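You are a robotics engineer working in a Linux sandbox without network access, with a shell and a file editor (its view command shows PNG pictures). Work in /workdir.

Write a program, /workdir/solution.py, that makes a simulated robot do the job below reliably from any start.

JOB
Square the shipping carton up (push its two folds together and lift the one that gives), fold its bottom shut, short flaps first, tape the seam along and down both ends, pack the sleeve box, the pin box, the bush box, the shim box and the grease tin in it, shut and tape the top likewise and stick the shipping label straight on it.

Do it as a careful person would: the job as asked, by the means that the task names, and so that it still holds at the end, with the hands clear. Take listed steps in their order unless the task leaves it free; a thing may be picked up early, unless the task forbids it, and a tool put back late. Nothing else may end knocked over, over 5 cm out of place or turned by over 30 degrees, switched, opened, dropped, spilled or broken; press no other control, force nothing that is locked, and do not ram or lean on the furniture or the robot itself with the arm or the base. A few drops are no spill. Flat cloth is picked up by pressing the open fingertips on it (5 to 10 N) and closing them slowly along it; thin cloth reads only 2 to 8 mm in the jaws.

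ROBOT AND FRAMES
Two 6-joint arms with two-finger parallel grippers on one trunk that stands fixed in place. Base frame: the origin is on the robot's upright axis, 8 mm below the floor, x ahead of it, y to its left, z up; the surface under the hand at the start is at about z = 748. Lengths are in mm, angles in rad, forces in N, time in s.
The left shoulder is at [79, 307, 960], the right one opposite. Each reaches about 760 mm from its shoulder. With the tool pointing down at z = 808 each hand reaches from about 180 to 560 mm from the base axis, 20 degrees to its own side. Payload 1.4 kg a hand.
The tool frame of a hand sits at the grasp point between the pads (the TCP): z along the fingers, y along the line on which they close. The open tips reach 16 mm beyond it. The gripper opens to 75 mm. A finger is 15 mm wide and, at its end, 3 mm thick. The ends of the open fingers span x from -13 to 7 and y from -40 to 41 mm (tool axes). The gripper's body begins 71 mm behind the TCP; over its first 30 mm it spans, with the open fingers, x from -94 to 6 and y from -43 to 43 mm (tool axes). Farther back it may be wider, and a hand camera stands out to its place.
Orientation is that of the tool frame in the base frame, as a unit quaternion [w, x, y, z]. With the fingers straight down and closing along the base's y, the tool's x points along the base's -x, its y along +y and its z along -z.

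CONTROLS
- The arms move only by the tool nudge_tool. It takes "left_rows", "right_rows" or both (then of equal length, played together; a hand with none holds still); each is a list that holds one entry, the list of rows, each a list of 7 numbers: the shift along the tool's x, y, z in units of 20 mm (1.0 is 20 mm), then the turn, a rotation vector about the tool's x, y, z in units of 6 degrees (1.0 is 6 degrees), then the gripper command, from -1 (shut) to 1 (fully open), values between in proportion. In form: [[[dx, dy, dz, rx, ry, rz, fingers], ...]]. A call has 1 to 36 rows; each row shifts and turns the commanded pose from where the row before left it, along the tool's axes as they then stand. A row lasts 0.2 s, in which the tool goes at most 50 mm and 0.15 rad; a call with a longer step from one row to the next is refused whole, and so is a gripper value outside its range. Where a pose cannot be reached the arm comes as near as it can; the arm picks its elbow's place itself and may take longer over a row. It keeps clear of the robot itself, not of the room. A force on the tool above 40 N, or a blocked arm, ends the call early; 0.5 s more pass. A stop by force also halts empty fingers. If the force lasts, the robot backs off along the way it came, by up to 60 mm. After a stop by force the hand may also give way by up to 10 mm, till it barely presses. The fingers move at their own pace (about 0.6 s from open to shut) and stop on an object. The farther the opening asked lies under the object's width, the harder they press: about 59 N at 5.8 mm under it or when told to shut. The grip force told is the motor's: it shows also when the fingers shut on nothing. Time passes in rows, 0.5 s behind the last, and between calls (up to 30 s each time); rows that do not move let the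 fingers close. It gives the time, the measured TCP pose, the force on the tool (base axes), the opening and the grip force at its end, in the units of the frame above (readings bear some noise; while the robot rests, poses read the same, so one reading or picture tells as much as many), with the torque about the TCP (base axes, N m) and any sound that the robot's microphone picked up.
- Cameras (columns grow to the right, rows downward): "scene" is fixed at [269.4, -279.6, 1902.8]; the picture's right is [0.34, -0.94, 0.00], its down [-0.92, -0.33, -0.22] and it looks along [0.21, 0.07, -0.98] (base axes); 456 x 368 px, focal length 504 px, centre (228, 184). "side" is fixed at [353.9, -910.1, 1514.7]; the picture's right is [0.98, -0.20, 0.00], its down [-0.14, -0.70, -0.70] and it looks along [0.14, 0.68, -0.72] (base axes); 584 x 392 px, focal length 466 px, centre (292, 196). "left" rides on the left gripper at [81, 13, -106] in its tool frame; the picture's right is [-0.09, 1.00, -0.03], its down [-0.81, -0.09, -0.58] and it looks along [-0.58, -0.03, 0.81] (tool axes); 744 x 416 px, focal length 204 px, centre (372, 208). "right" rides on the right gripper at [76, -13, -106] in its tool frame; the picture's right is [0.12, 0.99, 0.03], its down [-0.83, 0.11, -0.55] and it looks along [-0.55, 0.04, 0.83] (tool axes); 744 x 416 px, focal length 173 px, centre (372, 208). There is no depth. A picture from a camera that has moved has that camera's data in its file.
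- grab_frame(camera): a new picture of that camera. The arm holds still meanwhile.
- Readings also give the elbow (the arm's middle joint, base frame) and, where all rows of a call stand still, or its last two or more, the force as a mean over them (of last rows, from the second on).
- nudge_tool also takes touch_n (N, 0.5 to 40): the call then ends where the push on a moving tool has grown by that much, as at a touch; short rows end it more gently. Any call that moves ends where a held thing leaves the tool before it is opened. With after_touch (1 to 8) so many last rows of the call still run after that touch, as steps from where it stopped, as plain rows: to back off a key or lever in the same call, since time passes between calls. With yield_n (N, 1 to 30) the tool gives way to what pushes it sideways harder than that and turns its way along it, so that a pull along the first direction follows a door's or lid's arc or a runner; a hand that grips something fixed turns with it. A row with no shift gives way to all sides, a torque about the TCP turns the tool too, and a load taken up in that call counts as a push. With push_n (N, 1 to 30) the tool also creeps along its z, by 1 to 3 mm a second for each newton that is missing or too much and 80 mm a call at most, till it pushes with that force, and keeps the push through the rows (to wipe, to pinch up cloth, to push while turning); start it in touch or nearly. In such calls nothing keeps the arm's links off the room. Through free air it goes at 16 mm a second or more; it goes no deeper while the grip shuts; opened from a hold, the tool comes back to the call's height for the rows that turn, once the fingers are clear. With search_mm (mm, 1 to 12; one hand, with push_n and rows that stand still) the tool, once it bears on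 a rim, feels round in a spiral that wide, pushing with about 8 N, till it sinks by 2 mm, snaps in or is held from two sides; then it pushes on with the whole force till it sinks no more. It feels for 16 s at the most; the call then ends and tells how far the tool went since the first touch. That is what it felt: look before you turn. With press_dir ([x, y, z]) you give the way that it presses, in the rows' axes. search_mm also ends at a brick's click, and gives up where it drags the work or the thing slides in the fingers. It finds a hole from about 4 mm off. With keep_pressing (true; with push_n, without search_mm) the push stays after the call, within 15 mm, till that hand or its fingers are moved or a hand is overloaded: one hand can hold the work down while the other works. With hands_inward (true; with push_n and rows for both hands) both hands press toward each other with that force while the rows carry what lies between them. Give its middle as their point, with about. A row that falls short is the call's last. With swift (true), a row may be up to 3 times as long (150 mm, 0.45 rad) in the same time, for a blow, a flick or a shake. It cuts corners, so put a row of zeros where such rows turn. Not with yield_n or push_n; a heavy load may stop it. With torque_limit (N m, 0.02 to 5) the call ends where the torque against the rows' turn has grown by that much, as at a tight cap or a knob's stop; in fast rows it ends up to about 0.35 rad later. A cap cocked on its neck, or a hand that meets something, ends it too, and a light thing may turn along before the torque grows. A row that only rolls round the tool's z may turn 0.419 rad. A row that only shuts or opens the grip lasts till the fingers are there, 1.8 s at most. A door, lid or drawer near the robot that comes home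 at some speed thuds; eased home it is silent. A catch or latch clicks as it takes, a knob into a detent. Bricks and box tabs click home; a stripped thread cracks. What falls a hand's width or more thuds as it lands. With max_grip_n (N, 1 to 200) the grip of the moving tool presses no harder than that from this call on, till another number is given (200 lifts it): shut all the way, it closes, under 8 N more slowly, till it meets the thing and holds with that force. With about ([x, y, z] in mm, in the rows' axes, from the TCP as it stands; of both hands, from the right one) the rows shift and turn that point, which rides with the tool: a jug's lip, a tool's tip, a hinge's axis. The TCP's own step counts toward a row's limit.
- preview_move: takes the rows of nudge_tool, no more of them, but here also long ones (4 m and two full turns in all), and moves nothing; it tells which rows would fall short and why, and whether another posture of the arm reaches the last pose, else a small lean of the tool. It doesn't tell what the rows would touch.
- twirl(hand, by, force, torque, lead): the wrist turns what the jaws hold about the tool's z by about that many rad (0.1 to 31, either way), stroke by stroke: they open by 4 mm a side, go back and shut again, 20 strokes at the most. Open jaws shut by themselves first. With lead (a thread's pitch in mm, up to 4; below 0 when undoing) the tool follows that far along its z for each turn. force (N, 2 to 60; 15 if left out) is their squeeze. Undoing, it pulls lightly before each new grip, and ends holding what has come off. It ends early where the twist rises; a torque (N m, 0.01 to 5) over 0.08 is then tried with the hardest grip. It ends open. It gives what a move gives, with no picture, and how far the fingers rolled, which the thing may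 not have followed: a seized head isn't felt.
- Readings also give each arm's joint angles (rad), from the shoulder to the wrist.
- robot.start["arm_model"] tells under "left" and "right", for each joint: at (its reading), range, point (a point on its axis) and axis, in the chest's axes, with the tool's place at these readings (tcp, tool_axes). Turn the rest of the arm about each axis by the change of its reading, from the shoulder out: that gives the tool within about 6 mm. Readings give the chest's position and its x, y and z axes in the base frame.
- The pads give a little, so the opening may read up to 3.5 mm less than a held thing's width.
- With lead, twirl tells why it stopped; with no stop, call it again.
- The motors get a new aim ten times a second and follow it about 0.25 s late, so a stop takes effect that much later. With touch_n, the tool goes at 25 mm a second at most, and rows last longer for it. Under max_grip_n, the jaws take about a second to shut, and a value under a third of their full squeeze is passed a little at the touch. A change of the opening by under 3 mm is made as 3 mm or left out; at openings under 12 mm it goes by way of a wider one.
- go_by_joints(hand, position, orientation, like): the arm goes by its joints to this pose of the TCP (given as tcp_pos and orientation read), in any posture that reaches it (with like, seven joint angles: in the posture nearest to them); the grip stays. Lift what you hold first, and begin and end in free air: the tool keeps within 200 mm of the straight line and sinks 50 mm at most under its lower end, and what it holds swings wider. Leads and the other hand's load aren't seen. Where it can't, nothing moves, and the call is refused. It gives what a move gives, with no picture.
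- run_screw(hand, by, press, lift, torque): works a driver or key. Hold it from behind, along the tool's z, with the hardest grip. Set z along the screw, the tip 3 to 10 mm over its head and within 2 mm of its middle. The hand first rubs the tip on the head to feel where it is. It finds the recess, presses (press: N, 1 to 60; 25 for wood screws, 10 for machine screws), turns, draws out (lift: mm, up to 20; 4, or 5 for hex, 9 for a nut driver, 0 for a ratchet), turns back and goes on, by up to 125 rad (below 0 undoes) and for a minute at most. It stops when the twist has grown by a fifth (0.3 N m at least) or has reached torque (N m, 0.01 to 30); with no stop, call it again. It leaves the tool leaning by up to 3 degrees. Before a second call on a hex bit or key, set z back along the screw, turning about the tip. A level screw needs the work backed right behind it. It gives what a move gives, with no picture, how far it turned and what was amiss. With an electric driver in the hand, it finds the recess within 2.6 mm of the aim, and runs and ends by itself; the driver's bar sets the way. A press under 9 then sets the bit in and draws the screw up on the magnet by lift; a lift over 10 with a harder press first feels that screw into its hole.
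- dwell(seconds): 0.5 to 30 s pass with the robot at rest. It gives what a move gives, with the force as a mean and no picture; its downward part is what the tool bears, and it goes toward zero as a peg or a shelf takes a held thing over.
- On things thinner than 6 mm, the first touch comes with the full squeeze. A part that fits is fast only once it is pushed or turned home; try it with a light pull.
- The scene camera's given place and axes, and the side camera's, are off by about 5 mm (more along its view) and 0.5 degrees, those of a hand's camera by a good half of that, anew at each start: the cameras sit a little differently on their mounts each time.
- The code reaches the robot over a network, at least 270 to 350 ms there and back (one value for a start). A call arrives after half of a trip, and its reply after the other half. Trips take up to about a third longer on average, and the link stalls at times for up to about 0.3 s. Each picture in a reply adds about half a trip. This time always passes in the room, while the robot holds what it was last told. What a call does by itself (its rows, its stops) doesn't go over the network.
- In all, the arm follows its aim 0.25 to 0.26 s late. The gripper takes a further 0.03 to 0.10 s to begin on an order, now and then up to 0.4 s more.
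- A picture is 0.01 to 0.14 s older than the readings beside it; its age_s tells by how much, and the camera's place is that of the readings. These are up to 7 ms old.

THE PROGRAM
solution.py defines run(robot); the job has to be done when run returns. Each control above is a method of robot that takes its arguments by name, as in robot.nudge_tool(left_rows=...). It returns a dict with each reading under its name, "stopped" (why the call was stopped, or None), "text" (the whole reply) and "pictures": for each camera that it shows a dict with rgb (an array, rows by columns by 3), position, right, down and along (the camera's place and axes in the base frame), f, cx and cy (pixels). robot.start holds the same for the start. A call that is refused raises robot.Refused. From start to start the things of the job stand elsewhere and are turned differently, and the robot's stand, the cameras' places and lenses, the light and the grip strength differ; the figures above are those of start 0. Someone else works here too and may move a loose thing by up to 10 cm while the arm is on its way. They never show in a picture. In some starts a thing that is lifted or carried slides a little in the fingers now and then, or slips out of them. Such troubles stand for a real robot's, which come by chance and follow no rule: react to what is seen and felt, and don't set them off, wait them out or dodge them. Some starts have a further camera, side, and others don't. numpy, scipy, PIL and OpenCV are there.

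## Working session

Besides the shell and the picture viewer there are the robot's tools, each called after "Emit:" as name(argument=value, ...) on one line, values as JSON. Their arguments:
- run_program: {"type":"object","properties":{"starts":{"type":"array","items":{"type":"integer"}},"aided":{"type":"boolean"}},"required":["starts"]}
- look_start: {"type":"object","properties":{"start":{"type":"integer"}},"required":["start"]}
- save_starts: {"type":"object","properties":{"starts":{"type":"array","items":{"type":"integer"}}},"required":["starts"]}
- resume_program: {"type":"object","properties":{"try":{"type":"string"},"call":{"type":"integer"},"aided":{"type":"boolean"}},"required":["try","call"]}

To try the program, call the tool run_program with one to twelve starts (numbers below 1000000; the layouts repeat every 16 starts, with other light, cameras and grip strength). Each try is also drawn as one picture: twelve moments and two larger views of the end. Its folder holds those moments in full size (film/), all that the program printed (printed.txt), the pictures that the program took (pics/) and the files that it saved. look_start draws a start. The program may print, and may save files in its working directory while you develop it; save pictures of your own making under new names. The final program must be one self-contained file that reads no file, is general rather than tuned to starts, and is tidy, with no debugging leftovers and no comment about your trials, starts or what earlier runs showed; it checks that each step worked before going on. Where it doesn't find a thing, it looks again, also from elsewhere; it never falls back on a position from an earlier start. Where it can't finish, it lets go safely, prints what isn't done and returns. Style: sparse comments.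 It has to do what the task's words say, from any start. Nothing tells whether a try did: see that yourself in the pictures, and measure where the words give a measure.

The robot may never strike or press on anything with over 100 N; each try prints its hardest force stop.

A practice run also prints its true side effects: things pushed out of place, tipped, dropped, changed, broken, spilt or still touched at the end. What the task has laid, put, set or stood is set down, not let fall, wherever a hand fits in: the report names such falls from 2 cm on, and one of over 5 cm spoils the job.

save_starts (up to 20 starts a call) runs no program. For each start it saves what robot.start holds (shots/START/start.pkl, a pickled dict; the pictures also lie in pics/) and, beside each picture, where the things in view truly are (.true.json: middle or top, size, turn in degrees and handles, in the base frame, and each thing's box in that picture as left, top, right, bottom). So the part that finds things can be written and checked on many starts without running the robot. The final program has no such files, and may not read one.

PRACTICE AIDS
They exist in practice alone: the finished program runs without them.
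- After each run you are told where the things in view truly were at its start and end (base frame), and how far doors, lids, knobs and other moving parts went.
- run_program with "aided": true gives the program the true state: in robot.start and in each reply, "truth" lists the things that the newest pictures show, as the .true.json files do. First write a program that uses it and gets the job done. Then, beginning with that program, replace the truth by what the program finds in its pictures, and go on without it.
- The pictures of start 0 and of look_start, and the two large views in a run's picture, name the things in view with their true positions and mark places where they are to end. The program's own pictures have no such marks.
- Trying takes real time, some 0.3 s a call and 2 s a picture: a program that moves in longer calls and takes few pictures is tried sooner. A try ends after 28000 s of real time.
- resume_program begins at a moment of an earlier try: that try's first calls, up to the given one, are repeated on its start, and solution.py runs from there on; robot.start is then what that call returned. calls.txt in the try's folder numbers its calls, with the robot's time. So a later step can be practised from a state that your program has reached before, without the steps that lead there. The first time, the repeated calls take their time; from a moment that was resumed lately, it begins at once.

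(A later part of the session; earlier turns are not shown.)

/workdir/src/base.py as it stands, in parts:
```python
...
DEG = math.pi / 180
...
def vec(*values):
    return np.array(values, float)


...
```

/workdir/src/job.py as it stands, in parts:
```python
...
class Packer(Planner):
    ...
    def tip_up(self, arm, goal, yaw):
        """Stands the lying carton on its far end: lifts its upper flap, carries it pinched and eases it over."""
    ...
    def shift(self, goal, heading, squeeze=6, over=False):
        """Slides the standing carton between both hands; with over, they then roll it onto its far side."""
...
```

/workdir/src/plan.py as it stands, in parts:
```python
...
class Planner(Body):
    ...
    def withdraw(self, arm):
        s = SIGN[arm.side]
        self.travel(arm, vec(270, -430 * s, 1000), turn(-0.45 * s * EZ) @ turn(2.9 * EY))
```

```bash
cd /workdir && cat src/base.py src/motion.py src/plan.py
```

```text
import math

import cv2
import numpy as np
from scipy import ndimage
from scipy.optimize import least_squares
from scipy.spatial.distance import cdist
from scipy.spatial.transform import Rotation

DEG = math.pi / 180
EX, EY, EZ = np.eye(3)
SIGN = {"left": -1, "right": 1}
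LIMITS = np.array([[-2.583, 3.019], [-1.535, 2.059], [0.035, 3.054],
                   [-1.535, 1.535], [0.035, 3.106], [-2.059, 2.059]])
UPPER, FORE, FORE_BEND, WRIST = 264.0, 252.24, 0.2401, 74.0
HAND = np.array([44.0, 0.0, 166.3])
STIFFNESS = np.array([80.0, 80.0, 80.0, 10.0, 10.0, 10.0])
WRIST_DELAY = np.array([0, 0, 0, 0.6, 0.6, 0.6])
GEAR_GIVE = np.array([0.0008, 0.0012, 0.0006, 0.007, 0.009, 0.008])


class Failure(Exception):
    pass


def vec(*values):
    return np.array(values, float)


def unit(v):
    return np.asarray(v, float) / np.linalg.norm(v)


def wrap(angle, period=2 * math.pi):
    return (angle + period / 2) % period - period / 2


def turn(rotvec):
    return cv2.Rodrigues(np.asarray(rotvec, float))[0]


def turn_of(R):
    return Rotation.from_matrix(R).as_rotvec()


def frame(z, x):
    z = unit(z)
    x = unit(x - (x @ z) * z)
    return np.column_stack([x, np.cross(z, x), z])


def arm_points(side, q):
    s = SIGN[side]
    radial = vec(math.cos(q[0]), s * math.sin(q[0]), 0)
    points = [vec(60, -300 * s, 960) + 20 * radial]
    for length, a in ((UPPER, q[1]), (FORE, q[1] + q[2] - FORE_BEND), (WRIST, q[1] + q[2] + q[3])):
        points.append(points[-1] + length * (math.sin(a) * radial + math.cos(a) * EZ))
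    return points


def forward(side, q):
    s = SIGN[side]
    R = (turn(s * q[0] * EZ) @ turn((q[1] + q[2] + q[3]) * EY)
         @ turn(s * (q[4] - math.pi / 2) * EX) @ turn(s * q[5] * EZ))
    return arm_points(side, q)[-1] + R @ HAND, R


def inverse(side, p, R):
    s = SIGN[side]
    w = p - R @ HAND - (60, -300 * s, 960)
    heading = math.atan2(w[1], w[0])
    c, n = math.cos(heading), math.sin(heading)
    M = np.array([[c, n, 0], [-n, c, 0], [0, 0, 1]]) @ R
    pitch = math.atan2(M[0, 2], M[2, 2]) % (2 * math.pi)
    lean = -math.asin(max(-1, min(1, M[1, 2])))
    roll = math.atan2(M[1, 0], M[1, 1])
    r = math.hypot(w[0], w[1]) - 20 - WRIST * math.sin(pitch)
    h = w[2] - WRIST * math.cos(pitch)
    cosine = (r * r + h * h - UPPER ** 2 - FORE ** 2) / (2 * UPPER * FORE)
    bend = math.acos(max(-1, cosine)) if cosine < 1 else 3 * (1 - cosine)
    shoulder = math.atan2(r, h) - math.atan2(FORE * math.sin(bend), UPPER + FORE * math.cos(bend))
    elbow = bend + FORE_BEND
    return vec(s * heading, shoulder, elbow, pitch - shoulder - elbow, math.pi / 2 + s * lean, s * roll)


def margin(q):
    """How far (rad) the joints stay from their ends and from the stretched arm."""
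    return min((q - LIMITS[:, 0]).min(), (LIMITS[:, 1] - q).min(), q[2] - FORE_BEND - 0.25)


def jacobian(side, q):
    """Shift (mm) and turn of the tool for each joint's turn."""
    s = SIGN[side]
    p, R = forward(side, q)
    shoulder, elbow, wrist, hand = arm_points(side, q)
    across = vec(-s * math.sin(q[0]), math.cos(q[0]), 0)
    axes = np.array([s * EZ, across, across, across, s * np.cross(across, hand - wrist) / WRIST, s * R[:, 2]])
    origins = np.array([(60, -300 * s, 960), shoulder, elbow, wrist, hand, hand])
    return np.vstack([np.cross(axes, p - origins).T, axes.T])


def gravity(side, q):
    """Torque (N m) of the arm's own weight at each joint."""
    shoulder, elbow, wrist, hand = arm_points(side, q)
    p, R = forward(side, q)
    arms = np.array([(shoulder + elbow) / 2, (elbow + wrist) / 2, hand, p + R @ vec(-35, 0, -95)]) - p
    wrenches = np.c_[np.zeros((4, 2)), -np.ones(4), -arms[:, 1], arms[:, 0], np.zeros(4)]
    carried = np.arange(6) < vec(2, 3, 4, 6)[:, None]
    return vec(12.2, 8.3, 7.5, 6.9) @ (wrenches @ jacobian(side, q) * carried) / 1000
TIP = vec(2, 0, 15.5)
FINGER_EDGE = TIP, EY


class Arm:
    """One arm's wanted pose, and the command that gets the soft joints there against friction and load."""

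    idle, edge = False, FINGER_EDGE

    def __init__(self, side, rig, reply):
        self.side, self.rig = side, rig
        self.read(reply)
        self.opening = self.gap
        self.burden, self.carried = (0.0, np.zeros(3)), np.zeros((0, 4))
        self.relax()

    @property
    def aim(self):
        return self.rig.tool(self.side, self.wanted)

    @property
    def p(self):
        return self.rig.tool(self.side, self.joints)[0]

    @property
    def R(self):
        return self.rig.tool(self.side, self.joints)[1]

    @property
    def tip(self):
        return self.p + self.R @ self.edge[0]

    def read(self, reply):
        self.joints = np.delete(vec(*reply[self.side + "_joint angles"]), 2)
        self.gap = reply[self.side + "_finger_gap"]
        self.force = vec(*reply.get(self.side + "_mean force", reply[self.side + "_ft_force"]))

    def relax(self):
        self.push = np.zeros(3)
        self.wanted = self.command = self.joints
        self.lead = np.zeros(6)

    def friction(self):
        load = np.abs(gravity(self.side, self.wanted))
        return (vec(5, 4, 4, 7, 7, 9) + vec(0, 1.9, 1.7, 5, 22, 0) * load) / 1000

    def step(self, p, R, opening, push):
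        q = self.rig.posture(self.side, p, R)
        band = np.maximum(self.friction(), np.abs(self.lead) - 0.3 * np.abs(q - self.wanted))
        self.lead = np.clip(self.lead + 5 * (q - self.wanted), -band, band)
        ahead = WRIST_DELAY * (q - self.wanted)
        self.wanted, self.opening, self.push, self.idle = q, opening, push, False
        return np.r_[np.clip(q + ahead + self.lead + self.strain(q, R, push), *(LIMITS + (0.02, -0.02)).T), opening]

    def strain(self, q, R, push):
        weight, centre = self.burden
        wrench = np.r_[push + weight * EZ, np.cross(R @ centre, weight * EZ) + np.cross(R @ self.edge[0], push)]
        return wrench @ jacobian(self.side, q) / 1000 * (1 / STIFFNESS + GEAR_GIVE)

    def correct(self):
        miss = self.wanted - self.joints
        lead = np.where(miss * self.lead > 0, self.lead + miss, 0.7 * np.sign(miss) * self.friction())
        lead = np.sign(miss) * np.clip(np.abs(lead), 0.7 * self.friction(), 3 * self.friction() + 0.01)
        self.lead = np.where(np.abs(miss) > vec(2, 2, 2, 4, 4, 10) / 1000, lead, self.lead)

    def row(self, order):
        (p, R), (p2, R2) = forward(self.side, self.command), forward(self.side, order)
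        return [*(R.T @ (p2 - p) / 20).tolist(), *(turn_of(R.T @ R2) / (6 * DEG)).tolist(),
                float(np.clip(order[6] / 37.5 - 1, -1, 1))]


class Body:
    def __init__(self, robot):
        self.robot, self.last = robot, robot.start
        self.rig = Rig(robot.start)
        self.arms = {side: Arm(side, self.rig, robot.start) for side in SIGN}
        self.left, self.right = self.arms["left"], self.arms["right"]

    def view(self, camera):
        return View(self.rig, camera, self.robot.grab_frame(camera=camera)["pictures"][camera])

    def play(self, tracks, **options):
        """Plays equally long lists of (position, rotation, opening, push); gives the reason of a stop."""
        arms = [self.arms[side] for side in tracks]
        rows = []
        for steps in zip(*tracks.values()):
            orders = [arm.step(*step) for arm, step in zip(arms, steps)]
            whole = np.array([arm.row(order) for arm, order in zip(arms, orders)])
            size = np.linalg.norm(whole[:, :6].reshape(-1, 2, 3), axis=2) / (2.35, 1.35)
            for remaining in range(1 + int(size.max()), 0, -1):
                rows.append([])
                for arm, order in zip(arms, orders):
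                    part = np.r_[arm.command + (order[:6] - arm.command) / remaining, order[6]]
                    rows[-1].append(arm.row(part))
                    arm.command = part[:6]
        for first in range(0, len(rows), 36):
            batch = zip(*rows[first:first + 36])
            self.last = self.robot.nudge_tool(**{side + "_rows": [list(own)] for side, own in zip(tracks, batch)},
                                              **options)
            for arm in self.arms.values():
                arm.read(self.last)
            if self.last["stopped"] or "out of reach" in self.last["text"]:
                stop = self.last["stopped"] or "out of reach"
                for arm in arms:
                    arm.relax()
                    if stop == "out of reach":
                        self.anchor(arm)
                return stop
        return None

    def anchor(self, arm):
        """Makes the command known again after a call that fell short."""
        p, R = forward(arm.side, arm.command)
        try:
            self.last = self.robot.go_by_joints(hand=arm.side, position=p.tolist(), like=np.insert(arm.command, 2, 0).tolist(),
                                                orientation=np.roll(Rotation.from_matrix(R).as_quat(), 1).tolist())
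        except self.robot.Refused:
            return
        arm.read(self.last)

    def move(self, speed=150, spin=0.6, rest=0, **request):
        """Goes straight through the waypoints given as left= and right=; see at()."""
        paths = {side: request.pop(side) for side in SIGN if side in request}
        paths = {side: [path] if isinstance(path, tuple) else path for side, path in paths.items()}
        tracks = {side: [] for side in paths}
        here = {side: (*self.arms[side].aim, self.arms[side].opening, self.arms[side].push) for side in paths}
        for k in range(max(map(len, paths.values()))):
            goal = {side: [old if new is None else new for old, new in zip(here[side], at(*path[min(k, len(path) - 1)]))]
                    for side, path in paths.items()}
            twist = {side: turn_of(here[side][1].T @ goal[side][1]) for side in paths}
            seconds = max(max(np.linalg.norm(goal[s][0] - here[s][0]) / speed, np.linalg.norm(twist[s]) / spin,
                              np.linalg.norm(goal[s][3] - here[s][3]) / 20) for s in paths)
            count = max(1, math.ceil(seconds / 0.2 - 1e-6))
            for side in paths:
                (p, R, _, push), (p2, _, opening, push2) = here[side], goal[side]
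                tracks[side] += [(p + t * (p2 - p), R @ turn(t * twist[side]), opening, push + t * (push2 - push))
                                 for t in np.arange(1, count + 1) / count]
            here = goal
        return self.play({side: track + track[-1:] * rest for side, track in tracks.items()}, **request)

    def go(self, arm, *path, **options):
        return self.move(**{arm.side: list(path)}, **options)

    def both(self, path, **options):
        return self.move(**{side: [poses[side] for poses in path] for side in SIGN}, **options)

    def grip(self, arm, opening, **options):
        return self.go(arm, at(opening=opening), **options)

    def settle(self, *arms, within=1.5, tries=4):
        for _ in range(tries):
            arms = [arm for arm in arms if np.linalg.norm(arm.p - arm.aim[0]) > within]
            if not arms:
                break
            for arm in arms:
                arm.correct()
            self.move(rest=1, **{arm.side: at() for arm in arms})

    def swing(self, **paths):
        """Goes through free air by these waypoints, with evenly turning joints."""
        tracks = {}
        for side, path in paths.items():
            q, opening, track = self.arms[side].wanted, self.arms[side].opening, []
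            for point in [path] if isinstance(path, tuple) else path:
                p, R, new, _ = at(*point)
                opening = opening if new is None else new
                change = self.rig.posture(side, p, R) - q
                twists = np.array([jacobian(side, q + t * change) @ change for t in (0, 0.5, 1)])
                count = 1 + int((np.linalg.norm(twists.reshape(3, 2, 3), axis=2) / (44, 0.13)).max())
                track += [(*self.rig.tool(side, q + t * change), opening, np.zeros(3))
                          for t in np.arange(1, count + 1) / count]
                q = q + change
            tracks[side] = track
        count = max(map(len, tracks.values())) + 2
        return self.play({side: track + track[-1:] * (count - len(track)) for side, track in tracks.items()})


def at(p=None, R=None, opening=None, push=None):
    """A waypoint: pose, opening (mm) and the force (N) to exert there. What is left out stays as it is."""
    return p, R, opening, push
def chain(a, b, count):
    return np.linspace(a, b, count)


FINGER = np.vstack([chain((5.5, 1.5, 14, 1.5), (2, 5.5, -20, 5.5), 7), chain((-1.5, 1.5, 14, 1.5), (-28, 5.5, -20, 5.5), 8),
                    chain((-13, 5, -15, 5), (-22, 9, -40, 9), 3), chain((0, 7, -30, 7), (-8, 16, -58, 16), 3),
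                    chain((-36, 7, -30, 7), (-45, 16, -58, 16), 3), [(-28, 16, -58, 16), (-62, 10, -54, 10), (-82, 10, -62, 10)]])
PALM = np.vstack([[(x, y, -81, 14) for x in chain(-85, -4, 5) for y in chain(-34, 34, 4)],
                  chain((-44, 0, -105, 31), (-44, 0, -185, 33), 4), chain((0, 0, -127, 13), (70, 0, -127, 13), 5)])


def hand_balls(opening):
    """The hand as balls (x, y, z, radius) in the tool's axes."""
    finger = FINGER + (0, opening / 2, 0, 0)
    return np.vstack([finger, finger * (1, -1, 1, 1), PALM, [(88, y, -120, 20) for y in (-14, 14)]])


def arm_balls(side, q):
    shoulder, elbow, wrist, hand = arm_points(side, q)
    across = vec(-SIGN[side] * math.sin(q[0]), math.cos(q[0]), 0)
    pitch = q[1] + q[2]
    bow = elbow - 60 * (math.cos(pitch) * np.cross(across, EZ) - math.sin(pitch) * EZ)
    motor = hand - np.cross(across, hand - wrist) * 0.9
    points = np.vstack([chain(shoulder, elbow, 7), chain(bow, wrist, 7), chain(wrist, motor, 3)[1:], (wrist + hand) / 2,
                        (60, -300 * SIGN[side], 930)])
    return np.c_[points, [48] + [38] * 5 + [46] + [36] * 10 + [45]]


def placed(balls, p, R):
    return np.c_[p + balls[:, :3] @ R.T, balls[:, 3]]


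class Room:
    """Blocks that the arms have to keep off."""

    def __init__(self, blocks):
        blocks = np.array(blocks)
        edges = blocks[:, (4, 2, 1)] - blocks[:, :1]
        self.half = np.linalg.norm(edges, axis=2) / 2
        self.axes = edges / self.half[..., None] / 2
        self.middle = (self.axes * blocks.mean(1, keepdims=True)).sum(2)

    def distance(self, balls):
        return self.distances(balls).min()

    def distances(self, balls):
        local = np.abs((balls[:, :3] @ self.axes.reshape(-1, 3).T).reshape(len(balls), -1, 3) - self.middle) - self.half
        outside = np.sqrt((np.maximum(local, 0) ** 2).sum(2)) + np.minimum(local.max(2), 0)
        return outside.min(1) - balls[:, 3]


def ball_distance(a, b):
    return (cdist(a[:, :3], b[:, :3]) - a[:, 3:] - b[:, 3]).min()


LINK_ROOM = vec(0, 0, 0, 20)
STAND = Room([block(vec(-150, -460, 500), 280 * EX, 920 * EY, 402 * EZ)])


class Planner(Body):
    def balls(self, arm, q, opening=None):
        own = np.vstack([hand_balls(arm.opening if opening is None else opening), arm.carried])
        return placed(own, *self.rig.tool(arm.side, q, weight=0)), arm_balls(arm.side, q)

    def partner(self, arm):
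        return self.left if arm is self.right else self.right

    def judge(self, arm, blocks, opening=None, other=None):
        """A function that tells how far a posture stays from the blocks, the stand and the other arm."""
        room, partner = Room(blocks), self.partner(arm)
        hand2, links2 = self.balls(partner, partner.wanted if other is None else other)
        others = np.vstack([hand2, links2 + LINK_ROOM])

        def clearance(q):
            hand, links = self.balls(arm, q, opening)
            return min(room.distance(np.vstack([hand, links[7:-1]])), STAND.distance(hand) - 5,
                       STAND.distance(links[7:-1]) - 28,
                       ball_distance(np.vstack([hand, links + LINK_ROOM]), others))
        return clearance

    def comfort(self, room, poses, floor):
        """How freely the arms stand at these poses: 1 is ample, under 0 they touch something or fall short."""
        postures = {side: self.rig.posture(side, *pose[:2], exact=False) for side, pose in poses.items()}
        worst = min(map(margin, postures.values())) / 0.3
        if worst <= floor:
            return worst
        whole = []
        for side, arm in self.arms.items():
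            if side in poses:
                q, (p, R, opening, push) = postures[side], at(*poses[side])
                if push is not None and push.any():
                    worst = min(worst, margin(q + arm.strain(q, R, push)) / 0.15)
                own = np.vstack([hand_balls(opening), arm.carried])
                from_tips = np.linalg.norm(np.cross(own[:, :3] - arm.edge[0], arm.edge[1]), axis=1)
                hand, links = placed(own, p, R), arm_balls(side, q)
                worst = min(worst, (room.distances(hand) / np.clip(0.12 * from_tips, 1, 15))[from_tips > 14].min(),
                            room.distance(links[7:-1]) / 20, STAND.distance(hand) / 20,
                            (STAND.distance(links[7:-1]) - 30) / 20)
            else:
                hand, links = self.balls(arm, arm.wanted)
            whole.append(np.vstack([hand, links + LINK_ROOM]))
        return min(worst, ball_distance(*whole) / 20)

    def choose(self, plan, low, high, what):
        """Varies the style of a plan, which yields rooms and poses, from the middle of its range till it is comfortable."""
        def rate(style, floor):
            worst = 1.0
            for room, poses in plan(*style):
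                worst = min(worst, self.comfort(room, poses, floor))
                if worst <= floor:
                    break
            return worst

        low, high, chance = vec(*low), vec(*high), np.random.default_rng(0)
        best = (low + high) / 2
        value = rate(best, -math.inf)
        for attempt in range(900):
            if value >= 1:
                break
            reach = min(attempt / 150 + 0.05, chance.choice([0.02, 0.06, 0.15, 0.5]))
            style = np.clip(best + (high - low) * chance.normal(0, reach, len(low)), low, high)
            rating = rate(style, value)
            if rating > value:
                best, value = style, rating
        note(what, best, round(value, 2), attempt, explain(plan(*best), value))
        if value < 0.1:
            raise Failure(f"there is no room to {what}")
        return best

    def route(self, arm, goal, clearance):
        start, side = arm.wanted, arm.side
        ends = [(forward(side, q)[0], min(clearance(q) - 1.5, 18)) for q in (start, goal)]

        def free(a, b):
            count = 2 + int(np.abs((b - a) * (500, 500, 400, 250, 180, 120)).max() / 14)
            for t in sorted(np.arange(1, count + 1) / count, key=lambda t: (t * 2.618) % 1):
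                q = a + t * (b - a)
                p = forward(side, q)[0]
                if clearance(q) < min(18, *(room + 0.2 * np.linalg.norm(p - end) for end, room in ends)):
                    return False
            return True

        if free(start, goal):
            return [goal]
        chance = np.random.default_rng(0)
        trees = [[(start, None)], [(goal, None)]]
        for attempt in range(600):
            own, far = trees[attempt % 2], trees[1 - attempt % 2]
            node = own[0 if attempt < 8 else chance.integers(len(own))]
            p, R = forward(side, node[0])
            wild = min(1, attempt // 2 / 12)
            lift = EZ * chance.uniform(1 - wild, 1) - R[:, 2] * chance.uniform(0, wild) + chance.normal(0, 0.4 * wild, 3)
            q = inverse(side, p + 90 * lift, R)
            q = q + chance.uniform(0, wild) * (far[0][0] - q) * (chance.random(6) < 0.3)
            q = np.clip(q, LIMITS[:, 0] + (0.08, 0.08, 0.55, 0.08, 0.08, 0.08), LIMITS[:, 1] - 0.08)
            if not free(node[0], q):
                continue
            own.append((q, node))
            for target in sorted(far, key=lambda n: np.abs(n[0] - q).sum())[:2]:
                if free(q, target[0]):
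                    halves = []
                    for link in (own[-1], target):
                        halves.append([])
                        while link:
                            halves[-1].append(link[0])
                            link = link[1]
                    path = halves[attempt % 2][::-1] + halves[1 - attempt % 2]
                    for k in range(len(path) - 2, 0, -1):
                        if free(path[k - 1], path[k + 1]):
                            del path[k]
                    return path[1:]
        raise Failure(f"the {side} arm finds no free way")

    def travel(self, arm, p, R, opening=None, blocks=None):
        """Goes round everything to a pose."""
        goal = self.rig.posture(arm.side, p, R)
        if margin(goal) < -0.02:
            raise Failure(f"the {arm.side} arm does not reach {p.round()}")
        partner = self.partner(arm)
        if partner.idle and ball_distance(np.vstack(self.balls(arm, goal)), np.vstack(self.balls(partner, partner.wanted))) < 50:
            self.withdraw(partner)
        clearance = self.judge(arm, self.obstacles() if blocks is None else blocks, opening)
        if clearance(goal) < -6:
            raise Failure(f"the {arm.side} hand has no room at {p.round()}")
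        stop = self.swing(**{arm.side: [(*self.rig.tool(arm.side, q), opening) for q in self.route(arm, goal, clearance)]})
        if stop:
            raise Failure(f"the {arm.side} arm was stopped on its way")

    def withdraw(self, arm):
        s = SIGN[arm.side]
        self.travel(arm, vec(270, -430 * s, 1000), turn(-0.45 * s * EZ) @ turn(2.9 * EY))
```

```bash
cd /workdir && cat src/vision.py src/things.py src/dbg.py exp/common.py exp/g5.py build.py lg tx
```

```text
SLACK = [0.8] * 3 + [0.004] * 3
CORNERS = np.array([[i, j, k] for i in (0, 1) for j in (0, 1) for k in (0, 1)], float)


def block(origin, a, b, c):
    return origin + CORNERS @ np.array([a, b, c])


def camera_pose(picture):
    U, _, V = np.linalg.svd(np.array([picture["right"], picture["down"], picture["along"]]).T)
    return vec(*picture["position"]), U @ V


class Rig:
    """Estimates of the joints' offsets, the seats of the cameras and arms, and the table's height."""

    PART = {"left": slice(0, 17), "right": slice(17, 34), "scene": slice(34, 40)}

    def __init__(self, start):
        self.mount = {}
        for side in SIGN:
            p, R = forward(side, np.delete(start[side + "_joint angles"], 2))
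            eye, axes = camera_pose(start["pictures"][side])
            self.mount[side] = R.T @ (eye - p), R.T @ axes
        arm = [0.02, 0.03, 0.04, 0.06, 0.03, 0.035, 3, 3, 4, 0.005, 0.005, 0.005, 4, 3, 3, 0.005, 0.006]
        trunk = np.zeros((5, 41))
        trunk[:, 12:17] = trunk[:, 29:34] = np.diag([12, 5, 5, 0.01, 0.025])
        self.state = np.r_[np.zeros(40), 740.0]
        self.weight = np.linalg.inv(np.diag(vec(*arm, *arm, 5, 5, 10, 0.009, 0.009, 0.009, 8) ** 2) + trunk.T @ trunk)

    @property
    def table(self):
        return self.state[-1]

    def tool(self, side, q, state=None, weight=None):
        """Where the tool truly is at these joint readings."""
        x = (self.state if state is None else state)[self.PART[side]]
        p, R = forward(side, q + x[:6] + GEAR_GIVE * (gravity(side, q) if weight is None else weight))
        lean, foot = turn([x[15], x[16], 0]), vec(60, 0, 900)
        return foot + x[12:15] + lean @ (p - foot), lean @ R

    def posture(self, side, p, R, exact=True):
        """The joint readings at which the tool truly has this pose."""
        x = self.state[self.PART[side]]
        lean, foot = turn([x[15], x[16], 0]), vec(60, 0, 900)
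        q = inverse(side, foot + lean.T @ (p - foot - x[12:15]), lean.T @ R) - x[:6]
        return q - GEAR_GIVE * gravity(side, q) if exact else q

    def eye(self, view, state):
        x = state[self.PART[view.name]]
        if view.name == "scene":
            return view.given[0] + x[:3], turn(x[3:]) @ view.given[1]
        p, R = self.tool(view.name, view.joints, state, view.weight)
        seat, axes = self.mount[view.name]
        return p + R @ (seat + x[6:9]), R @ turn(x[9:12]) @ axes


class View:
    def __init__(self, rig, name, picture):
        self.name = name
        self.given = camera_pose(picture)
        self.f, self.centre = picture["f"], vec(picture["cx"] - 0.5, picture["cy"] - 0.5)
        self.rgb = cv2.GaussianBlur(np.asarray(picture["rgb"], np.float32), (0, 0), 0.7)
        if name in SIGN:
            seat, axes = rig.mount[name]
            R = self.given[1] @ axes.T
            self.joints = inverse(name, self.given[0] - R @ seat, R)
            self.weight = gravity(name, self.joints)
            self.p, self.R = seat, axes
            column, row = self.project(vec(-15, 0, -115)).astype(int)
            row = min(row, len(self.rgb) - 20)
            grey = self.rgb[row - 20:row + 20, column - 25:column + 25].mean((0, 1)) + 1
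            self.rgb *= grey.mean() / grey
        self.p, self.R = rig.eye(self, rig.state)

    def project(self, points):
        d = (points - self.p) @ self.R
        return d[..., :2] / np.maximum(d[..., 2:], 5) * self.f + self.centre

    def ray(self, pixels):
        d = (pixels - self.centre) / self.f
        return d @ self.R.T[:2] + self.R[:, 2]

    def on_level(self, pixels, z):
        d = self.ray(pixels)
        return self.p + d * (z - self.p[2]) / np.minimum(d[..., 2:], -1e-3)

    def shows(self, pixels, border=2):
        return ((pixels >= border) & (pixels < np.array(self.rgb.shape[1::-1]) - 1 - border)).all(-1)

    def sample(self, pixels):
        pixels = pixels.astype(np.float32)
        return cv2.remap(self.rgb, pixels[..., 0], pixels[..., 1], cv2.INTER_LINEAR, borderMode=cv2.BORDER_CONSTANT)


def tint(rgb):
    """Redness and blueness (log ratios to green), and brightness."""
    log = np.log(rgb + 6)
    return log[..., 0] - log[..., 1], log[..., 2] - log[..., 1], rgb.mean(-1)


def is_card(rgb):
    red, blue, light = tint(rgb)
    return (red > 0.08) & (red < 0.42) & (blue < -0.1) & (blue > -0.62) & (light > 22)


def is_room(rgb):
    red, _, light = tint(rgb)
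    return (red < -0.07) & (light > 25)


def card_rim(inner, outer):
    return is_card(inner) & is_room(outer)


def outline(view, bodies, spacing=5):
    """Points on the common outline of convex bodies: two corners, the share between them and the normal."""
    found, hulls, first = [], [], 0
    for body in bodies:
        pixels = view.project(body)
        depth = (body - view.p) @ view.R[:, 2]
        a = cv2.convexHull(pixels.astype(np.float32), returnPoints=False)[:, 0]
        b = np.roll(a, -1)
        length = np.linalg.norm(pixels[b] - pixels[a], axis=1) + 1e-9
        normals = (pixels[b] - pixels[a])[:, ::-1] * (1, -1) / length[:, None]
        hulls.append((normals, (normals * pixels[a]).sum(1)))
        for i, j, count, normal in zip(a, b, np.minimum(length / spacing + 0.5, 40).astype(int), normals):
            if min(depth[i], depth[j]) > 5:
                found += [(first + i, first + j, (k + 0.5) / count, *normal) for k in range(count)]
        first += len(body)
    found = np.array(found).reshape(-1, 5)
    pixels = view.project(between(np.vstack(bodies), found)) + 0.05 * found[:, 3:]
    keep = view.shows(pixels, 3)
    for normals, distances in hulls:
        keep &= (pixels @ normals.T - distances).max(1) > 0
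    return found[keep]


def between(corners, marks):
    a, b = corners[..., marks[:, 0].astype(int), :], corners[..., marks[:, 1].astype(int), :]
    return a + marks[:, 2:3] * (b - a)


def find_edges(view, pixels, normals, reach, rim):
    """How far along each normal the nearest fitting edge lies, and whether there is one."""
    steps = np.arange(-math.ceil(reach) - 3, math.ceil(reach) + 3.1, 0.5)
    colours = view.sample(pixels[:, None] + steps[:, None] * normals[:, None])
    inner, outer = colours[:, :-12], colours[:, 12:]
    slope = ((colours[:, 4:-8] - colours[:, 8:-4]) * (inner - outer)).sum(2)
    slope /= np.linalg.norm(inner - outer, axis=2) + 1
    peak = rim(inner, outer)[:, 1:-1] & (slope[:, 1:-1] >= slope[:, :-2]) & (slope[:, 1:-1] > slope[:, 2:])
    best = (peak * slope[:, 1:-1] / (1 + (steps[7:-7] / reach) ** 2)).argmax(1)
    rows = np.arange(len(pixels))
    before, top, after = (slope[rows, best + k] for k in range(3))
    return steps[best + 7] + 0.25 * (before - after) / np.minimum(before - 2 * top + after, -1e-3), peak[rows, best]


def fit(rig, views, shape, guess, spread, rim, reaches=(16, 10, 6, 4, 2.5, 2.5), learn=False):
    """Fits the parameters of a shape to its outline in the views; gives them, their doubt and the share seen."""
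    guess = np.asarray(guess, float)
    size, fixed = len(guess), len(rig.state)
    start = np.r_[rig.state, guess, np.zeros(6 * len(views))]
    slack = [[0.1] * 3 + [1e-4] * 3 if v.name == "scene" else SLACK for v in views]
    prior = np.diag(np.r_[np.ones(fixed), spread, np.ravel(slack)] ** -2.0)
    prior[:fixed, :fixed] = rig.weight
    x, own = start.copy(), slice(fixed, fixed + size)
    for reach in reaches:
        level = x[fixed - 1] * EZ
        bodies = [body + level for body in shape(x[own])]
        corners = np.vstack(bodies)
        motion = np.array([0 * corners + EZ] + [(np.vstack(shape(x[own] + d)) + level - corners) / 1e-4
                                                for d in 1e-4 * np.eye(size)])
        systems, seen, expected = [], 0, 1
        for k, view in enumerate(views):
            free = fixed + size + 6 * k + np.arange(6)
            part = np.arange(fixed)[rig.PART[view.name]]
            p, R = rig.eye(view, x)
            nudged = [rig.eye(view, x[:fixed] + 1e-5 * (np.arange(fixed) == i)) for i in part]
            twists = np.array([np.r_[p2 - p, (R2 @ R.T)[(2, 0, 1), (1, 2, 0)]] for p2, R2 in nudged]) / 1e-5
            view.p, view.R = p + x[free[:3]], turn(x[free[3:]]) @ R
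            marks = outline(view, bodies)
            expected += len(marks)
            if not len(marks):
                continue
            miss, found = find_edges(view, view.project(between(corners, marks)), marks[:, 3:], reach, rim)
            marks, miss = marks[found], miss[found]
            seen += np.sum(np.abs(miss) < 1.2)
            arm = between(corners, marks) - view.p
            d = arm @ view.R
            pull = np.c_[marks[:, 3:], -(marks[:, 3:] * d[:, :2]).sum(1) / d[:, 2]] * view.f / d[:, 2:] @ view.R.T
            by_eye = -np.c_[pull, np.cross(arm, pull)]
            J = np.c_[by_eye @ twists.T, (between(motion, marks) * pull).sum(2).T, by_eye]
            systems.append((np.r_[part, fixed - 1:fixed + size, free], J, miss))
        step = np.zeros(len(x))
        for scale in (reach, reach / 2, reach / 4, reach / 5):
            H, g = prior.copy(), prior @ (start - x)
            for index, J, miss in systems:
                weight = 1 / (1 + ((miss - J @ step[index]) / scale) ** 2) / max(0.7, reach / 5) ** 2
                H[np.ix_(index, index)] += J.T * weight @ J
                g[index] += J.T @ (weight * miss)
            step = np.linalg.solve(H, g)
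        x += step
    doubt = np.linalg.inv(H)
    if learn:
        rig.state, rig.weight = x[:fixed], np.linalg.inv(doubt[:fixed, :fixed])
    fit.debug = x, systems
    return x[own], np.sqrt(np.diag(doubt)[own]), seen / expected
CARD, LENGTH, WIDTH, FLAP, INSET = 3.7, 220.0, 150.0, 76.4, 3.0
HALF_HEIGHT = (48.1, 44.1, 48.1, 44.1)


def panels(opening, flaps=np.zeros((2, 4))):
    """Walls and flaps, seen from the front wall's outer middle: x along it, y to the top, z to the back wall."""
    side = WIDTH * vec(math.cos(opening), 0, math.sin(opening))
    a, b = vec(-LENGTH / 2, 0, CARD), vec(LENGTH / 2, 0, CARD)
    creases = [a, b, b + side, a + side, a]
    bodies = []
    for k, half in enumerate(HALF_HEIGHT):
        run = creases[k + 1] - creases[k]
        along = unit(run)
        out = vec(along[2], 0, -along[0])
        bodies.append(block(creases[k] - half * EY, run, 2 * half * EY, CARD * out))
        for end, angles in zip((-EY, EY), flaps):
            c, s = math.cos(angles[k]), math.sin(angles[k])
            face = s * end + c * out
            bodies.append(block(creases[k] + INSET * along + half * end + CARD / 2 * (out - face),
                                run - 2 * INSET * along, FLAP * (c * end - s * out), CARD * face))
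    return np.array(bodies)


def flat_carton(x):
    return vec(x[0], x[1], 0) + panels(2 * DEG) @ turn(x[2] * EZ).T


class Carton:
    """Its middle and axes (as in panels), its opening and its flaps: bottom, top by front, right, back, left."""

    def __init__(self, p, R):
        self.p, self.R, self.opening, self.flaps = p, R, 2 * DEG, np.zeros((2, 4))

    def bodies(self, opening=None, flaps=None):
        own = panels(self.opening if opening is None else opening, self.flaps if flaps is None else flaps)
        return self.p + (own - own[::3].mean((0, 1))) @ self.R.T

    def origin(self):
        return self.bodies()[0].mean(0) - CARD / 2 * self.R[:, 2]

    @property
    def upper(self):
        return int(self.R[2, 1] > 0)

    @property
    def seam(self):
        """The long direction, to the right."""
        return self.R[:, 0] * np.sign(-self.R[1, 0])

    @property
    def ahead(self):
        return np.cross(EZ, self.seam)

    def hinge(self, toward):
        """The number, crease middle and outward direction of the upper flap that faces this way."""
        walls = self.bodies()[::3]
        k = int(np.argmax((walls[:, 1] - walls[:, 0]) @ toward))
        return k, walls[k].mean(0) + HALF_HEIGHT[k] * EZ, unit(walls[k, 1] - walls[k, 0])

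    def on_flap(self, toward, angle, radius, off=0.0):
        _, middle, out = self.hinge(toward)
        c, s = math.cos(angle * DEG), math.sin(angle * DEG)
        return middle + radius * (c * EZ - s * out) + (CARD / 2 + off) * (s * EZ + c * out)

    def track(self, rig, views, shift=8, opening=0.05, flaps=0.0, learn=False):
        def shape(x):
            bodies = (self.bodies(x[3], x[4:].reshape(2, 4)) - self.p) @ turn(x[2] * EZ).T
            return bodies + (x[0], x[1], -bodies[..., 2].min())

        guess = np.r_[self.p[:2], 0, self.opening, self.flaps.ravel()]
        spread = np.r_[shift, shift, shift / 100, opening, np.ravel(flaps + 0 * self.flaps)] + 1e-3
        x, doubt, seen = fit(rig, views, shape, guess, spread, card_rim, (20, 14, 9, 6, 4, 2.5, 2.5), learn)
        self.p = shape(x)[::3].mean((0, 1)) + rig.table * EZ
        self.R, self.opening, self.flaps = turn(x[2] * EZ) @ self.R, x[3], x[4:].reshape(2, 4)
        note("track", self.p, (x - guess)[:3] / (1, 1, DEG), x[3:] / DEG, doubt[:4] / (1, 1, DEG, DEG), round(seen, 2))
        return seen


class Thing:
    def __init__(self, shape, p, R, weight=0.0, balls=np.zeros((0, 4))):
        self.shape, self.p, self.R, self.weight, self.balls = np.array(shape), p, R, weight, balls

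    def bodies(self):
        return self.p + self.shape @ self.R.T


ROLLER, HANDLE = vec(141.5, -50.5, 29), vec(-50, -17.5, 24)
GUN_SHAPE = ([block(vec(-153, -29, 0), 135 * EX, 23 * EY, 48 * EZ), block(vec(80, -62, 0), 74 * EX, 45 * EY, 55 * EZ)]
             + [vec(35, 7, 0) + block(vec(-55, -23, 0), 110 * EX, 46 * EY, 57 * EZ) @ turn(a * DEG * EZ).T
                for a in (0, 45, 90, 135)])
GUN_BALLS = np.vstack([chain((-140, -17, 29, 22), (-30, -17, 29, 22), 5),
                       [(35 + 38 * math.cos(a), 7 + 38 * math.sin(a), z, 18) for a in np.arange(10) * math.pi / 5 for z in (19, 40)],
                       [(x, y, z, 10) for x, y in ((141.5, -50.5), (122, -34), (100, -25)) for z in (12, 29, 46)]])
import pickle, os, time, base64, zlib, traceback
np.set_printoptions(precision=1, suppress=True, linewidth=200)
_print = print
_log = open("log.txt", "w")
def print(*args, **kw):
    _print(*args, **kw, file=_log, flush=True)
note = print
class Spy:
    def __init__(s, robot):
        s.r, s.start, s.Refused, s.n, s.truth, s.pics, s.tag = robot, robot.start, robot.Refused, 0, {}, 0, ""
        s.note(robot.start)
    def note(s, reply):
        s.fresh = {t["name"]: t for t in reply.get("truth", [])}
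        s.truth.update(s.fresh)
    def __getattr__(s, name):
        def call(**kw):
            s.n += 1
            reply = getattr(s.r, name)(**kw)
            s.note(reply)
            if reply.get("stopped"): print("STOP", s.n, reply["stopped"][:110])
            if "out of reach" in reply.get("text", "") and name == "nudge_tool": print("SHORT", s.n, reply["text"].split("arm can:")[1].split("\n")[0][:110])
            if name != "grab_frame":
                open("text.txt", "a").write(f"{s.n} " + " | ".join(l for l in reply.get("text", "").split("\n") if not l.startswith(("left_", "right_", "chest"))) + " LAG " + str([np.round(1000 * (a.command - np.delete(reply[k + "_joint angles"], 2))).astype(int).tolist() for k, a in J.arms.items() if k + "_joint angles" in reply]) + "\n")
            if name == "grab_frame":
                os.makedirs("d", exist_ok=True)
                pickle.dump(dict(pictures={kw["camera"]: reply["pictures"][kw["camera"]]}, truth=list(s.fresh.values()), rig=vars(J.rig)), open(f"d/{s.n:04d}_{kw['camera']}{s.tag}.pkl", "wb"))
            return reply
        return call
def snap(*cams, tag=""):
    S.tag = tag and "_" + tag
    for c in cams: S.grab_frame(camera=c)
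    S.tag = ""
def _pack(o, memo):
    if isinstance(o, Spy): return ("__spy__",)
    if type(o).__name__ in globals() and type(o) is globals()[type(o).__name__] and hasattr(o, "__dict__"):
        if id(o) not in memo:
            memo[id(o)] = d = {"__cls__": type(o).__name__}
            d.update({k: _pack(v, memo) for k, v in vars(o).items()})
        return memo[id(o)]
    if isinstance(o, dict): return {k: _pack(v, memo) for k, v in o.items() if k not in ("pictures", "truth")}
    if isinstance(o, (list, tuple)): return type(o)(_pack(v, memo) for v in o)
    return o
def _unpack(o, memo):
    if isinstance(o, tuple) and len(o) == 1 and isinstance(o[0], str) and o[0] == "__spy__": return S
    if isinstance(o, dict) and "__cls__" in o:
        if id(o) not in memo:
            memo[id(o)] = x = object.__new__(globals()[o["__cls__"]])
            vars(x).update({k: _unpack(v, memo) for k, v in o.items() if k != "__cls__"})
        return memo[id(o)]
    if isinstance(o, dict): return {k: _unpack(v, memo) for k, v in o.items()}
    if isinstance(o, (list, tuple)): return type(o)(_unpack(v, memo) for v in o)
    return o
def mark(name):
    pickle.dump((S.n, S.truth, _pack(J, {})), open(f"mark_{name}.pkl", "wb"))
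    print(f"== {name} call {S.n} t {J.last['time_s']:.0f}")
RESUME = None
def run(robot):
    global S, J
    S = Spy(robot)
    names = list(STEPS)
    if RESUME:
        S.n, old, d = pickle.loads(zlib.decompress(base64.b64decode(RESUME[1])))
        S.truth = {**old, **S.truth}
        d["__cls__"] = "Job"
        J = _unpack(d, {})
        names = names[names.index(RESUME[0]) + 1:] if RESUME[0] in names else names
    else:
        J = Job(S)
    try:
        for name in names:
            getattr(J, name)(); mark(name)
    except Exception:
        print(traceback.format_exc()[-900:])
def down(heading, tilt=0.0, roll=0.0, lean=0.0):
    return turn(heading * DEG * EZ) @ turn(lean * DEG * EX) @ turn((180 - tilt) * DEG * EY) @ turn(roll * DEG * EZ)
def brief(arm, tag=""):
    print(tag, arm.side[0], np.round(arm.p), "off", arm.p - arm.aim[0], "F", arm.force)
def ang(*names):
    th = {"".join(w[0] if w != "back" else "k" for w in n.split()[2:]): t for n, t in S.fresh.items() if "shipping carton" in n}
    if "kw" in th: th["w"] = {"now": 180 - th["kw"]["now"]}
    for n in ("lw", "rw"):
        if n in th: th["w"] = th[n]
    return " ".join(f"{n}={th[n]['now']:.1f}" if n in th else f"{n}=?" for n in names) + " in " + str([int(v) for v in th["i"]["top"]] + [int(th["i"]["yaw"])] if "i" in th else "") + (f" tilt {th['']['tilt']}" if "" in th else "")
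def flatframe():
    t = S.truth["shipping carton inside"]
    u = turn(t["yaw"] * DEG * EZ) @ EX; v = np.cross(EZ, u)
    return vec(*t["top"]) + 42 * v - 78.7 * EZ, u, v
def explain(steps, value):
    if value >= 0.8: return ""
    out = []
    for k, (room, poses) in enumerate(steps):
        whole = []
        for side, arm in J.arms.items():
            if side in poses:
                p, R, opening = poses[side][:3]
                q = J.rig.posture(side, p, R, exact=False)
                own = np.vstack([hand_balls(opening), arm.carried]); ft = np.linalg.norm(np.cross(own[:, :3] - arm.edge[0], arm.edge[1]), axis=1)
                h, links = placed(own, p, R), arm_balls(side, q)
                d = np.where(ft > 14, room.distances(h) / np.clip(0.12 * ft, 1, 15), 9)
                t = f"{k}{side[0]} "
                if len(poses[side]) > 3: out.append((margin(q + arm.strain(q, R, poses[side][3])) / .15, t + "strain"))
                out += [(margin(q) / .3, t + "J%d" % (1 + np.minimum(q - LIMITS[:, 0] - (0, 0, .455, 0, 0, 0), LIMITS[:, 1] - q).argmin())), (d.min(), t + f"ball{own[d.argmin(), :3].round().astype(int).tolist()}@{h[d.argmin(), :3].round().astype(int).tolist()}"), (room.distance(links[7:-1]) / 20, t + "link"), (min(STAND.distance(h), STAND.distance(links[7:-1]) - 30) / 20, t + "stand")]
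            else: h, links = J.balls(arm, arm.wanted)
            whole.append(np.vstack([h, links + LINK_ROOM]))
        out.append((ball_distance(*whole) / 20, f"{k} arms"))
    return " | ".join(f"{v:.2f} {t}" for v, t in sorted(out)[:3])
class Common(Packer):
    def obstacles(self, carton=True):
        B = [block(vec(160, -900, self.rig.table - 40), 900 * EX, 1800 * EY, 40 * EZ)]
        for n, t in S.truth.items():
            if "size" in t and len(t["size"]) == 3 and "carton" not in n:
                if "gun" in n:
                    if len(self.right.carried): continue
                    if hasattr(self, "gun"): B += list(self.gun.bodies()); continue
                    G = turn(t["yaw"] * DEG * EZ); o = vec(*t["centre"][:2], self.rig.table)
                    B += [o + b @ G.T for b in GUN_SHAPE]; continue
                R = turn(t["yaw"] * DEG * EZ); s = np.maximum(t["size"], 2)
                B.append(t["centre"] + (CORNERS - .5) * s @ R.T)
        if carton and hasattr(self, "carton"): B += list(self.carton.bodies())
        return B
    def calibrate(self):
        c, u, v = flatframe()
        rig = self.rig
        rng = np.random.default_rng(3)
        views = []
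        ring = np.array([c + x * u + y * v for x in np.linspace(-110, 260, 9) for y in np.linspace(-123, 123, 6) if abs(x - 75) > 180 or abs(y) > 120])
        park = {o: (vec(200, -SIGN[o] * 560, 980), down(-SIGN[o] * 60, 10), 0) for o in SIGN}
        self.swing(**park); views.append(self.view("scene"))
        for s in SIGN:
            w = View(rig, s, self.robot.start["pictures"][s])
            poses = []; cl = self.judge(self.arms[s], self.obstacles())
            while len(poses) < 150:
                p = vec(rng.uniform(230, 680), rng.uniform(-520, 300), c[2] + rng.uniform(120, 260))
                hd = math.degrees(math.atan2(p[1] + 300 * SIGN[s], p[0] - 60))
                R = turn(hd * DEG * EZ) @ turn((180 - rng.uniform(-35, 70)) * DEG * EY) @ turn(rng.uniform(-60, 60) * DEG * EX) @ turn(rng.uniform(-115, 115) * DEG * EZ)
                if margin(inverse(s, p, R)) < 0.08: continue
                w.p, w.R = p + R @ rig.mount[s][0], R @ rig.mount[s][1]
                if w.p[2] < c[2] + 150 or w.p[0] < 170: continue
                px = w.project(ring)
                ok = w.shows(px) & ~((np.abs(px[:, 0] - 372) < np.minimum(110, px[:, 1] - 190)))
                if ok.mean() > 0.7 and np.linalg.norm(w.p - ring.mean(0)) < 400 and (p - c) @ v < 120 and cl(inverse(s, p, R)) > 40: poses.append(inverse(s, p, R))
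            Q = np.array(poses); pick = [0]
            while len(pick) < 11: pick.append(np.min([np.linalg.norm((Q - Q[i]) * (3, 1.5, 1, 1, 1, .6), axis=1) for i in pick], 0).argmax())
            while pick:
                q = self.arms[s].wanted
                i = min(pick, key=lambda i: np.abs(Q[i] - q).sum()); pick.remove(i)
                self.travel(self.arms[s], *rig.tool(s, Q[i]), blocks=[b + 35 * EZ for b in self.obstacles()]); views.append(self.view(s))
            self.travel(self.arms[s], *park[s])
        self.flat, doubt, seen = fit(rig, views, flat_carton, [c[0], c[1], math.atan2(u[1], u[0])], [2, 2, .005], card_rim, (30, 25, 20, 12, 8, 5, 3, 2.5, 2.5), True)
        self.bodies = flat_carton(self.flat) + rig.table * EZ
        print(len(views), c, self.flat, doubt, seen, rig.table)
        if hasattr(fit, "debug"): print("slack", fit.debug[0][44:].reshape(-1, 6).std(0) * [1, 1, 1, 1e3, 1e3, 1e3])
    def true_gun(self):
        g = S.truth["red tape gun"]
        return Thing(GUN_SHAPE, vec(*g["centre"][:2], self.rig.table), turn(g["yaw"] * DEG * EZ), 4.1, GUN_BALLS)
    def begin(self):
        R = turn(self.flat[2] * EZ)
        self.carton = Carton(vec(*self.flat[:2], self.rig.table) + R @ vec(75, 0, 6.3), R)
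    def axes(self):
        u = turn(self.flat[2] * EZ) @ EX
        return vec(*self.flat[:2], self.rig.table), u, np.cross(EZ, u)
    def best(self, arm, options, opening=None, blocks=None, show=True):
        cl = self.judge(arm, self.obstacles(False)[1:] if blocks is None else blocks, opening)
        out = []
        for k, (p, R) in enumerate(options):
            q = self.rig.posture(arm.side, p, R)
            out.append((min(margin(q) * 100, cl(q)), k, round(margin(q), 2), round(cl(q))))
        if show: print("best", max(out))
        return options[max(out)[1]]
    def peek(self, arm, target, eye, tag="", clear=15):
        rng = np.random.default_rng(0); rig = self.rig; seat, axes = rig.mount[arm.side]
        cl = self.judge(arm, self.obstacles()); out = []
        for k in range(1500):
            R = down(rng.uniform(-180, 180), rng.uniform(-40, 90), rng.uniform(-180, 180))
            p = eye - R @ seat; d = (target - eye) @ R @ axes
            if d[2] <= 0 or abs(d[0] / d[2]) > 1 or not -0.7 < d[1] / d[2] < 0.0: continue
            q = rig.posture(arm.side, p, R)
            if margin(q) > 0.05: out.append((np.hypot(*d[:2]) / d[2] + 0.1 * np.abs(q - arm.wanted).sum(), q))
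        for _, q in sorted(out, key=lambda o: o[0]):
            if cl(q) > clear:
                self.travel(arm, *rig.tool(arm.side, q)); snap(arm.side, tag=tag); return
        print("no look", eye)
def gunstate():
    g = S.fresh.get("red tape gun")
    return (str([g["centre"], g["handles"][0], g["tilt"]]) if g else "") + str([(n, t) for n, t in S.fresh.items() if "tape" in n and "gun" not in n])
class Job(Common):
    def align(self):
        self.shift((450, -190), 10, 7, True)
    def stand(self):
        v = self.carton.ahead
        self.withdraw(self.left); self.tip_up(self.right, vec(460, -170, 0), 8 * DEG - math.atan2(v[1], v[0]))
STEPS = ["back", "align", "stand"]
#!/usr/bin/env python3
"""build.py exp/X.py [RUN[:start] MARK]: dev solution.py; with RUN MARK embeds the state after that step."""
import sys,glob,base64,zlib,pickle,os
lib=[f for f in ('base','vision','motion','plan','things','job') if os.path.exists(f'/workdir/src/{f}.py')]
parts=[open(f'/workdir/src/{f}.py').read().strip('\n') for f in lib]
if sys.argv[1]!='final': parts+=[open('/workdir/src/dbg.py').read(),open('/workdir/exp/common.py').read(),open(sys.argv[1]).read()]
if len(sys.argv)>2:
    run,*st=sys.argv[2].split(':');d=glob.glob('/workdir/runs/%03d_*%s'%(int(run),'start'+st[0] if st else ''))[0]
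    raw=open(f'{d}/mark_{sys.argv[3]}.pkl','rb').read()
    parts.append(f'RESUME = ({sys.argv[3]!r}, {base64.b64encode(zlib.compress(raw))!r})')
    print('resume try',os.path.basename(d),'call',pickle.loads(raw)[0])
open('/workdir/solution.py','w').write('\n\n\n'.join(parts)+'\n')
compile(open('/workdir/solution.py').read(),'solution.py','exec')
#!/bin/bash
d=$(ls -d /workdir/runs/* | sort -t/ -k4 -n | tail -1); [ -n "$1" ] && d=$(ls -d /workdir/runs/$(printf %03d $1)_*); cat $d/log.txt
#!/bin/bash
d=$(ls -d /workdir/runs/* | sort -t/ -k4 -n | tail -1); [ -n "$1" ] && d=$(ls -d /workdir/runs/$(printf %03d $1)_*); sed 's/LAG.*//; s/[a-z]* joints allow[^]]*]//g; s/time_s: [0-9.]*//; s/|//g' $d/text.txt | grep '[a-z]' | cut -c1-200
```

```bash
cd /workdir && cat > exp/g5.py <<'EOF'
class Job(Common):
    def align(self):
        self.shift((440, -200), 8)
    def over(self):
        self.shift((440, -200), 8, 7, True)
    def stand(self):
        v = self.carton.ahead
        self.withdraw(self.left); self.tip_up(self.right, vec(460, -170, 0), 8 * DEG - math.atan2(v[1], v[0]))
STEPS = ["back", "align", "over", "stand"]
EOF
./build.py exp/g5.py 65 back
```

```text
resume try 065_start6 call 244
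```

Emit:
resume_program(try="065_start6", call=244, aided=true)

```text
start 6: the program ran to its end; ended at 730 s after 55 calls; force stops 0; side effects: none; picture: runs/070_start6/film.png
truly, at the start (base frame, mm): shipping carton middle [510.0, -92.0, 750.0], turned -80.0 degrees; sleeve box middle [406.0, 142.0, 762.0], turned -83.0 degrees; shipping carton inside top [469.0, -99.0, 826.0], turned -80.0 degrees; pin box middle [507.0, 183.0, 762.0], turned 64.0 degrees; bush box middle [390.0, 277.0, 764.0], turned 160.0 degrees; shim box middle [563.0, 117.0, 761.0], turned 174.0 degrees; grease tin middle [547.0, 291.0, 763.0], turned 33.0 degrees; shipping label middle [667.0, 138.0, 823.0], turned -92.0 degrees; shipping carton left bottom flap middle [423.0, -72.0, 756.0], turned to 0.0 degrees (shut 90.0, open 0.0); shipping carton front bottom flap middle [426.0, -107.0, 750.0], turned to 0.0 degrees (shut 90.0, open 0.0); shipping carton left wall middle [504.0, -57.0, 756.0], turned to 2.0 degrees (shut 90.0, open 0.0); shipping carton back bottom flap middle [453.0, -255.0, 759.0], turned to 0.0 degrees (shut 90.0, open 0.0); shipping carton right bottom flap middle [463.0, -289.0, 752.0], turned to -0.0 degrees (shut 90.0, open 0.0); shipping carton back wall middle [538.0, -239.0, 759.0], turned to 178.0 degrees (shut 90.0, open 0.0); shipping carton left top flap middle [585.0, -42.0, 756.0], turned to 0.0 degrees (shut 90.0, open 0.0); shipping carton front top flap middle [595.0, -76.0, 750.0], turned to 0.0 degrees (shut 90.0, open 0.0)
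truly, at the end (base frame, mm): shipping carton middle [530.0, -152.0, 798.0], turned -80.0 degrees; sleeve box middle [406.0, 142.0, 762.0], turned -83.0 degrees; shipping carton inside top [454.0, -165.0, 756.0], turned -80.0 degrees; pin box middle [507.0, 183.0, 762.0], turned 64.0 degrees; bush box middle [390.0, 277.0, 764.0], turned 160.0 degrees; shim box middle [562.0, 120.0, 761.0], turned 177.0 degrees; grease tin middle [547.0, 291.0, 763.0], turned 33.0 degrees; shipping label middle [667.0, 138.0, 823.0], turned -92.0 degrees; shipping carton left top flap middle [436.0, -55.0, 880.0], turned to 0.2 degrees (shut 90.0, open 0.0); shipping carton back top flap middle [380.0, -179.0, 884.0], turned to 1.0 degrees (shut 90.0, open 0.0); shipping carton right top flap middle [473.0, -276.0, 880.0], turned to -0.0 degrees (shut 90.0, open 0.0); shipping carton left wall middle [436.0, -55.0, 798.0], turned to 89.4 degrees (shut 90.0, open 0.0); shipping carton back wall middle [379.0, -179.0, 798.0], turned to 90.6 degrees (shut 90.0, open 0.0); shipping carton right wall middle [473.0, -276.0, 798.0], turned to 89.4 degrees (shut 90.0, open 0.0); shipping carton left bottom flap middle [443.0, -93.0, 754.0], turned to 89.9 degrees (shut 90.0, open 0.0); shipping carton front top flap middle [530.0, -152.0, 884.0], turned to -0.0 degrees (shut 90.0, open 0.0)
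truly, parts that move: shipping carton left bottom flap turns from 90 (shut) to 0 (open) degrees: 0 at the start, 0 to 91.1 on the way, 89.9 at the end; shipping carton front bottom flap turns from 90 (shut) to 0 (open) degrees: 0 at the start, 0 to 90.2 on the way, 90.2 at the end; shipping carton left wall turns from 90 (shut) to 0 (open) degrees: 2 at the start, 2 to 89.6 on the way, 89.4 at the end; shipping carton back bottom flap turns from 90 (shut) to 0 (open) degrees: 0 at the start, 0 to 90.3 on the way, 90.2 at the end; shipping carton right bottom flap turns from 90 (shut) to 0 (open) degrees: -0 at the start, -0 to 90.3 on the way, 89.9 at the end; shipping carton back wall turns from 90 (shut) to 0 (open) degrees: 178 at the start, 90.5 to 178 on the way, 90.6 at the end; shipping carton left top flap turns from 90 (shut) to 0 (open) degrees: 0 at the start, 0 to 1.3 on the way, 0.2 at the end; shipping carton front top flap turns from 90 (shut) to 0 (open) degrees: 0 at the start, -0.1 to 0.9 on the way, -0 at the end
```

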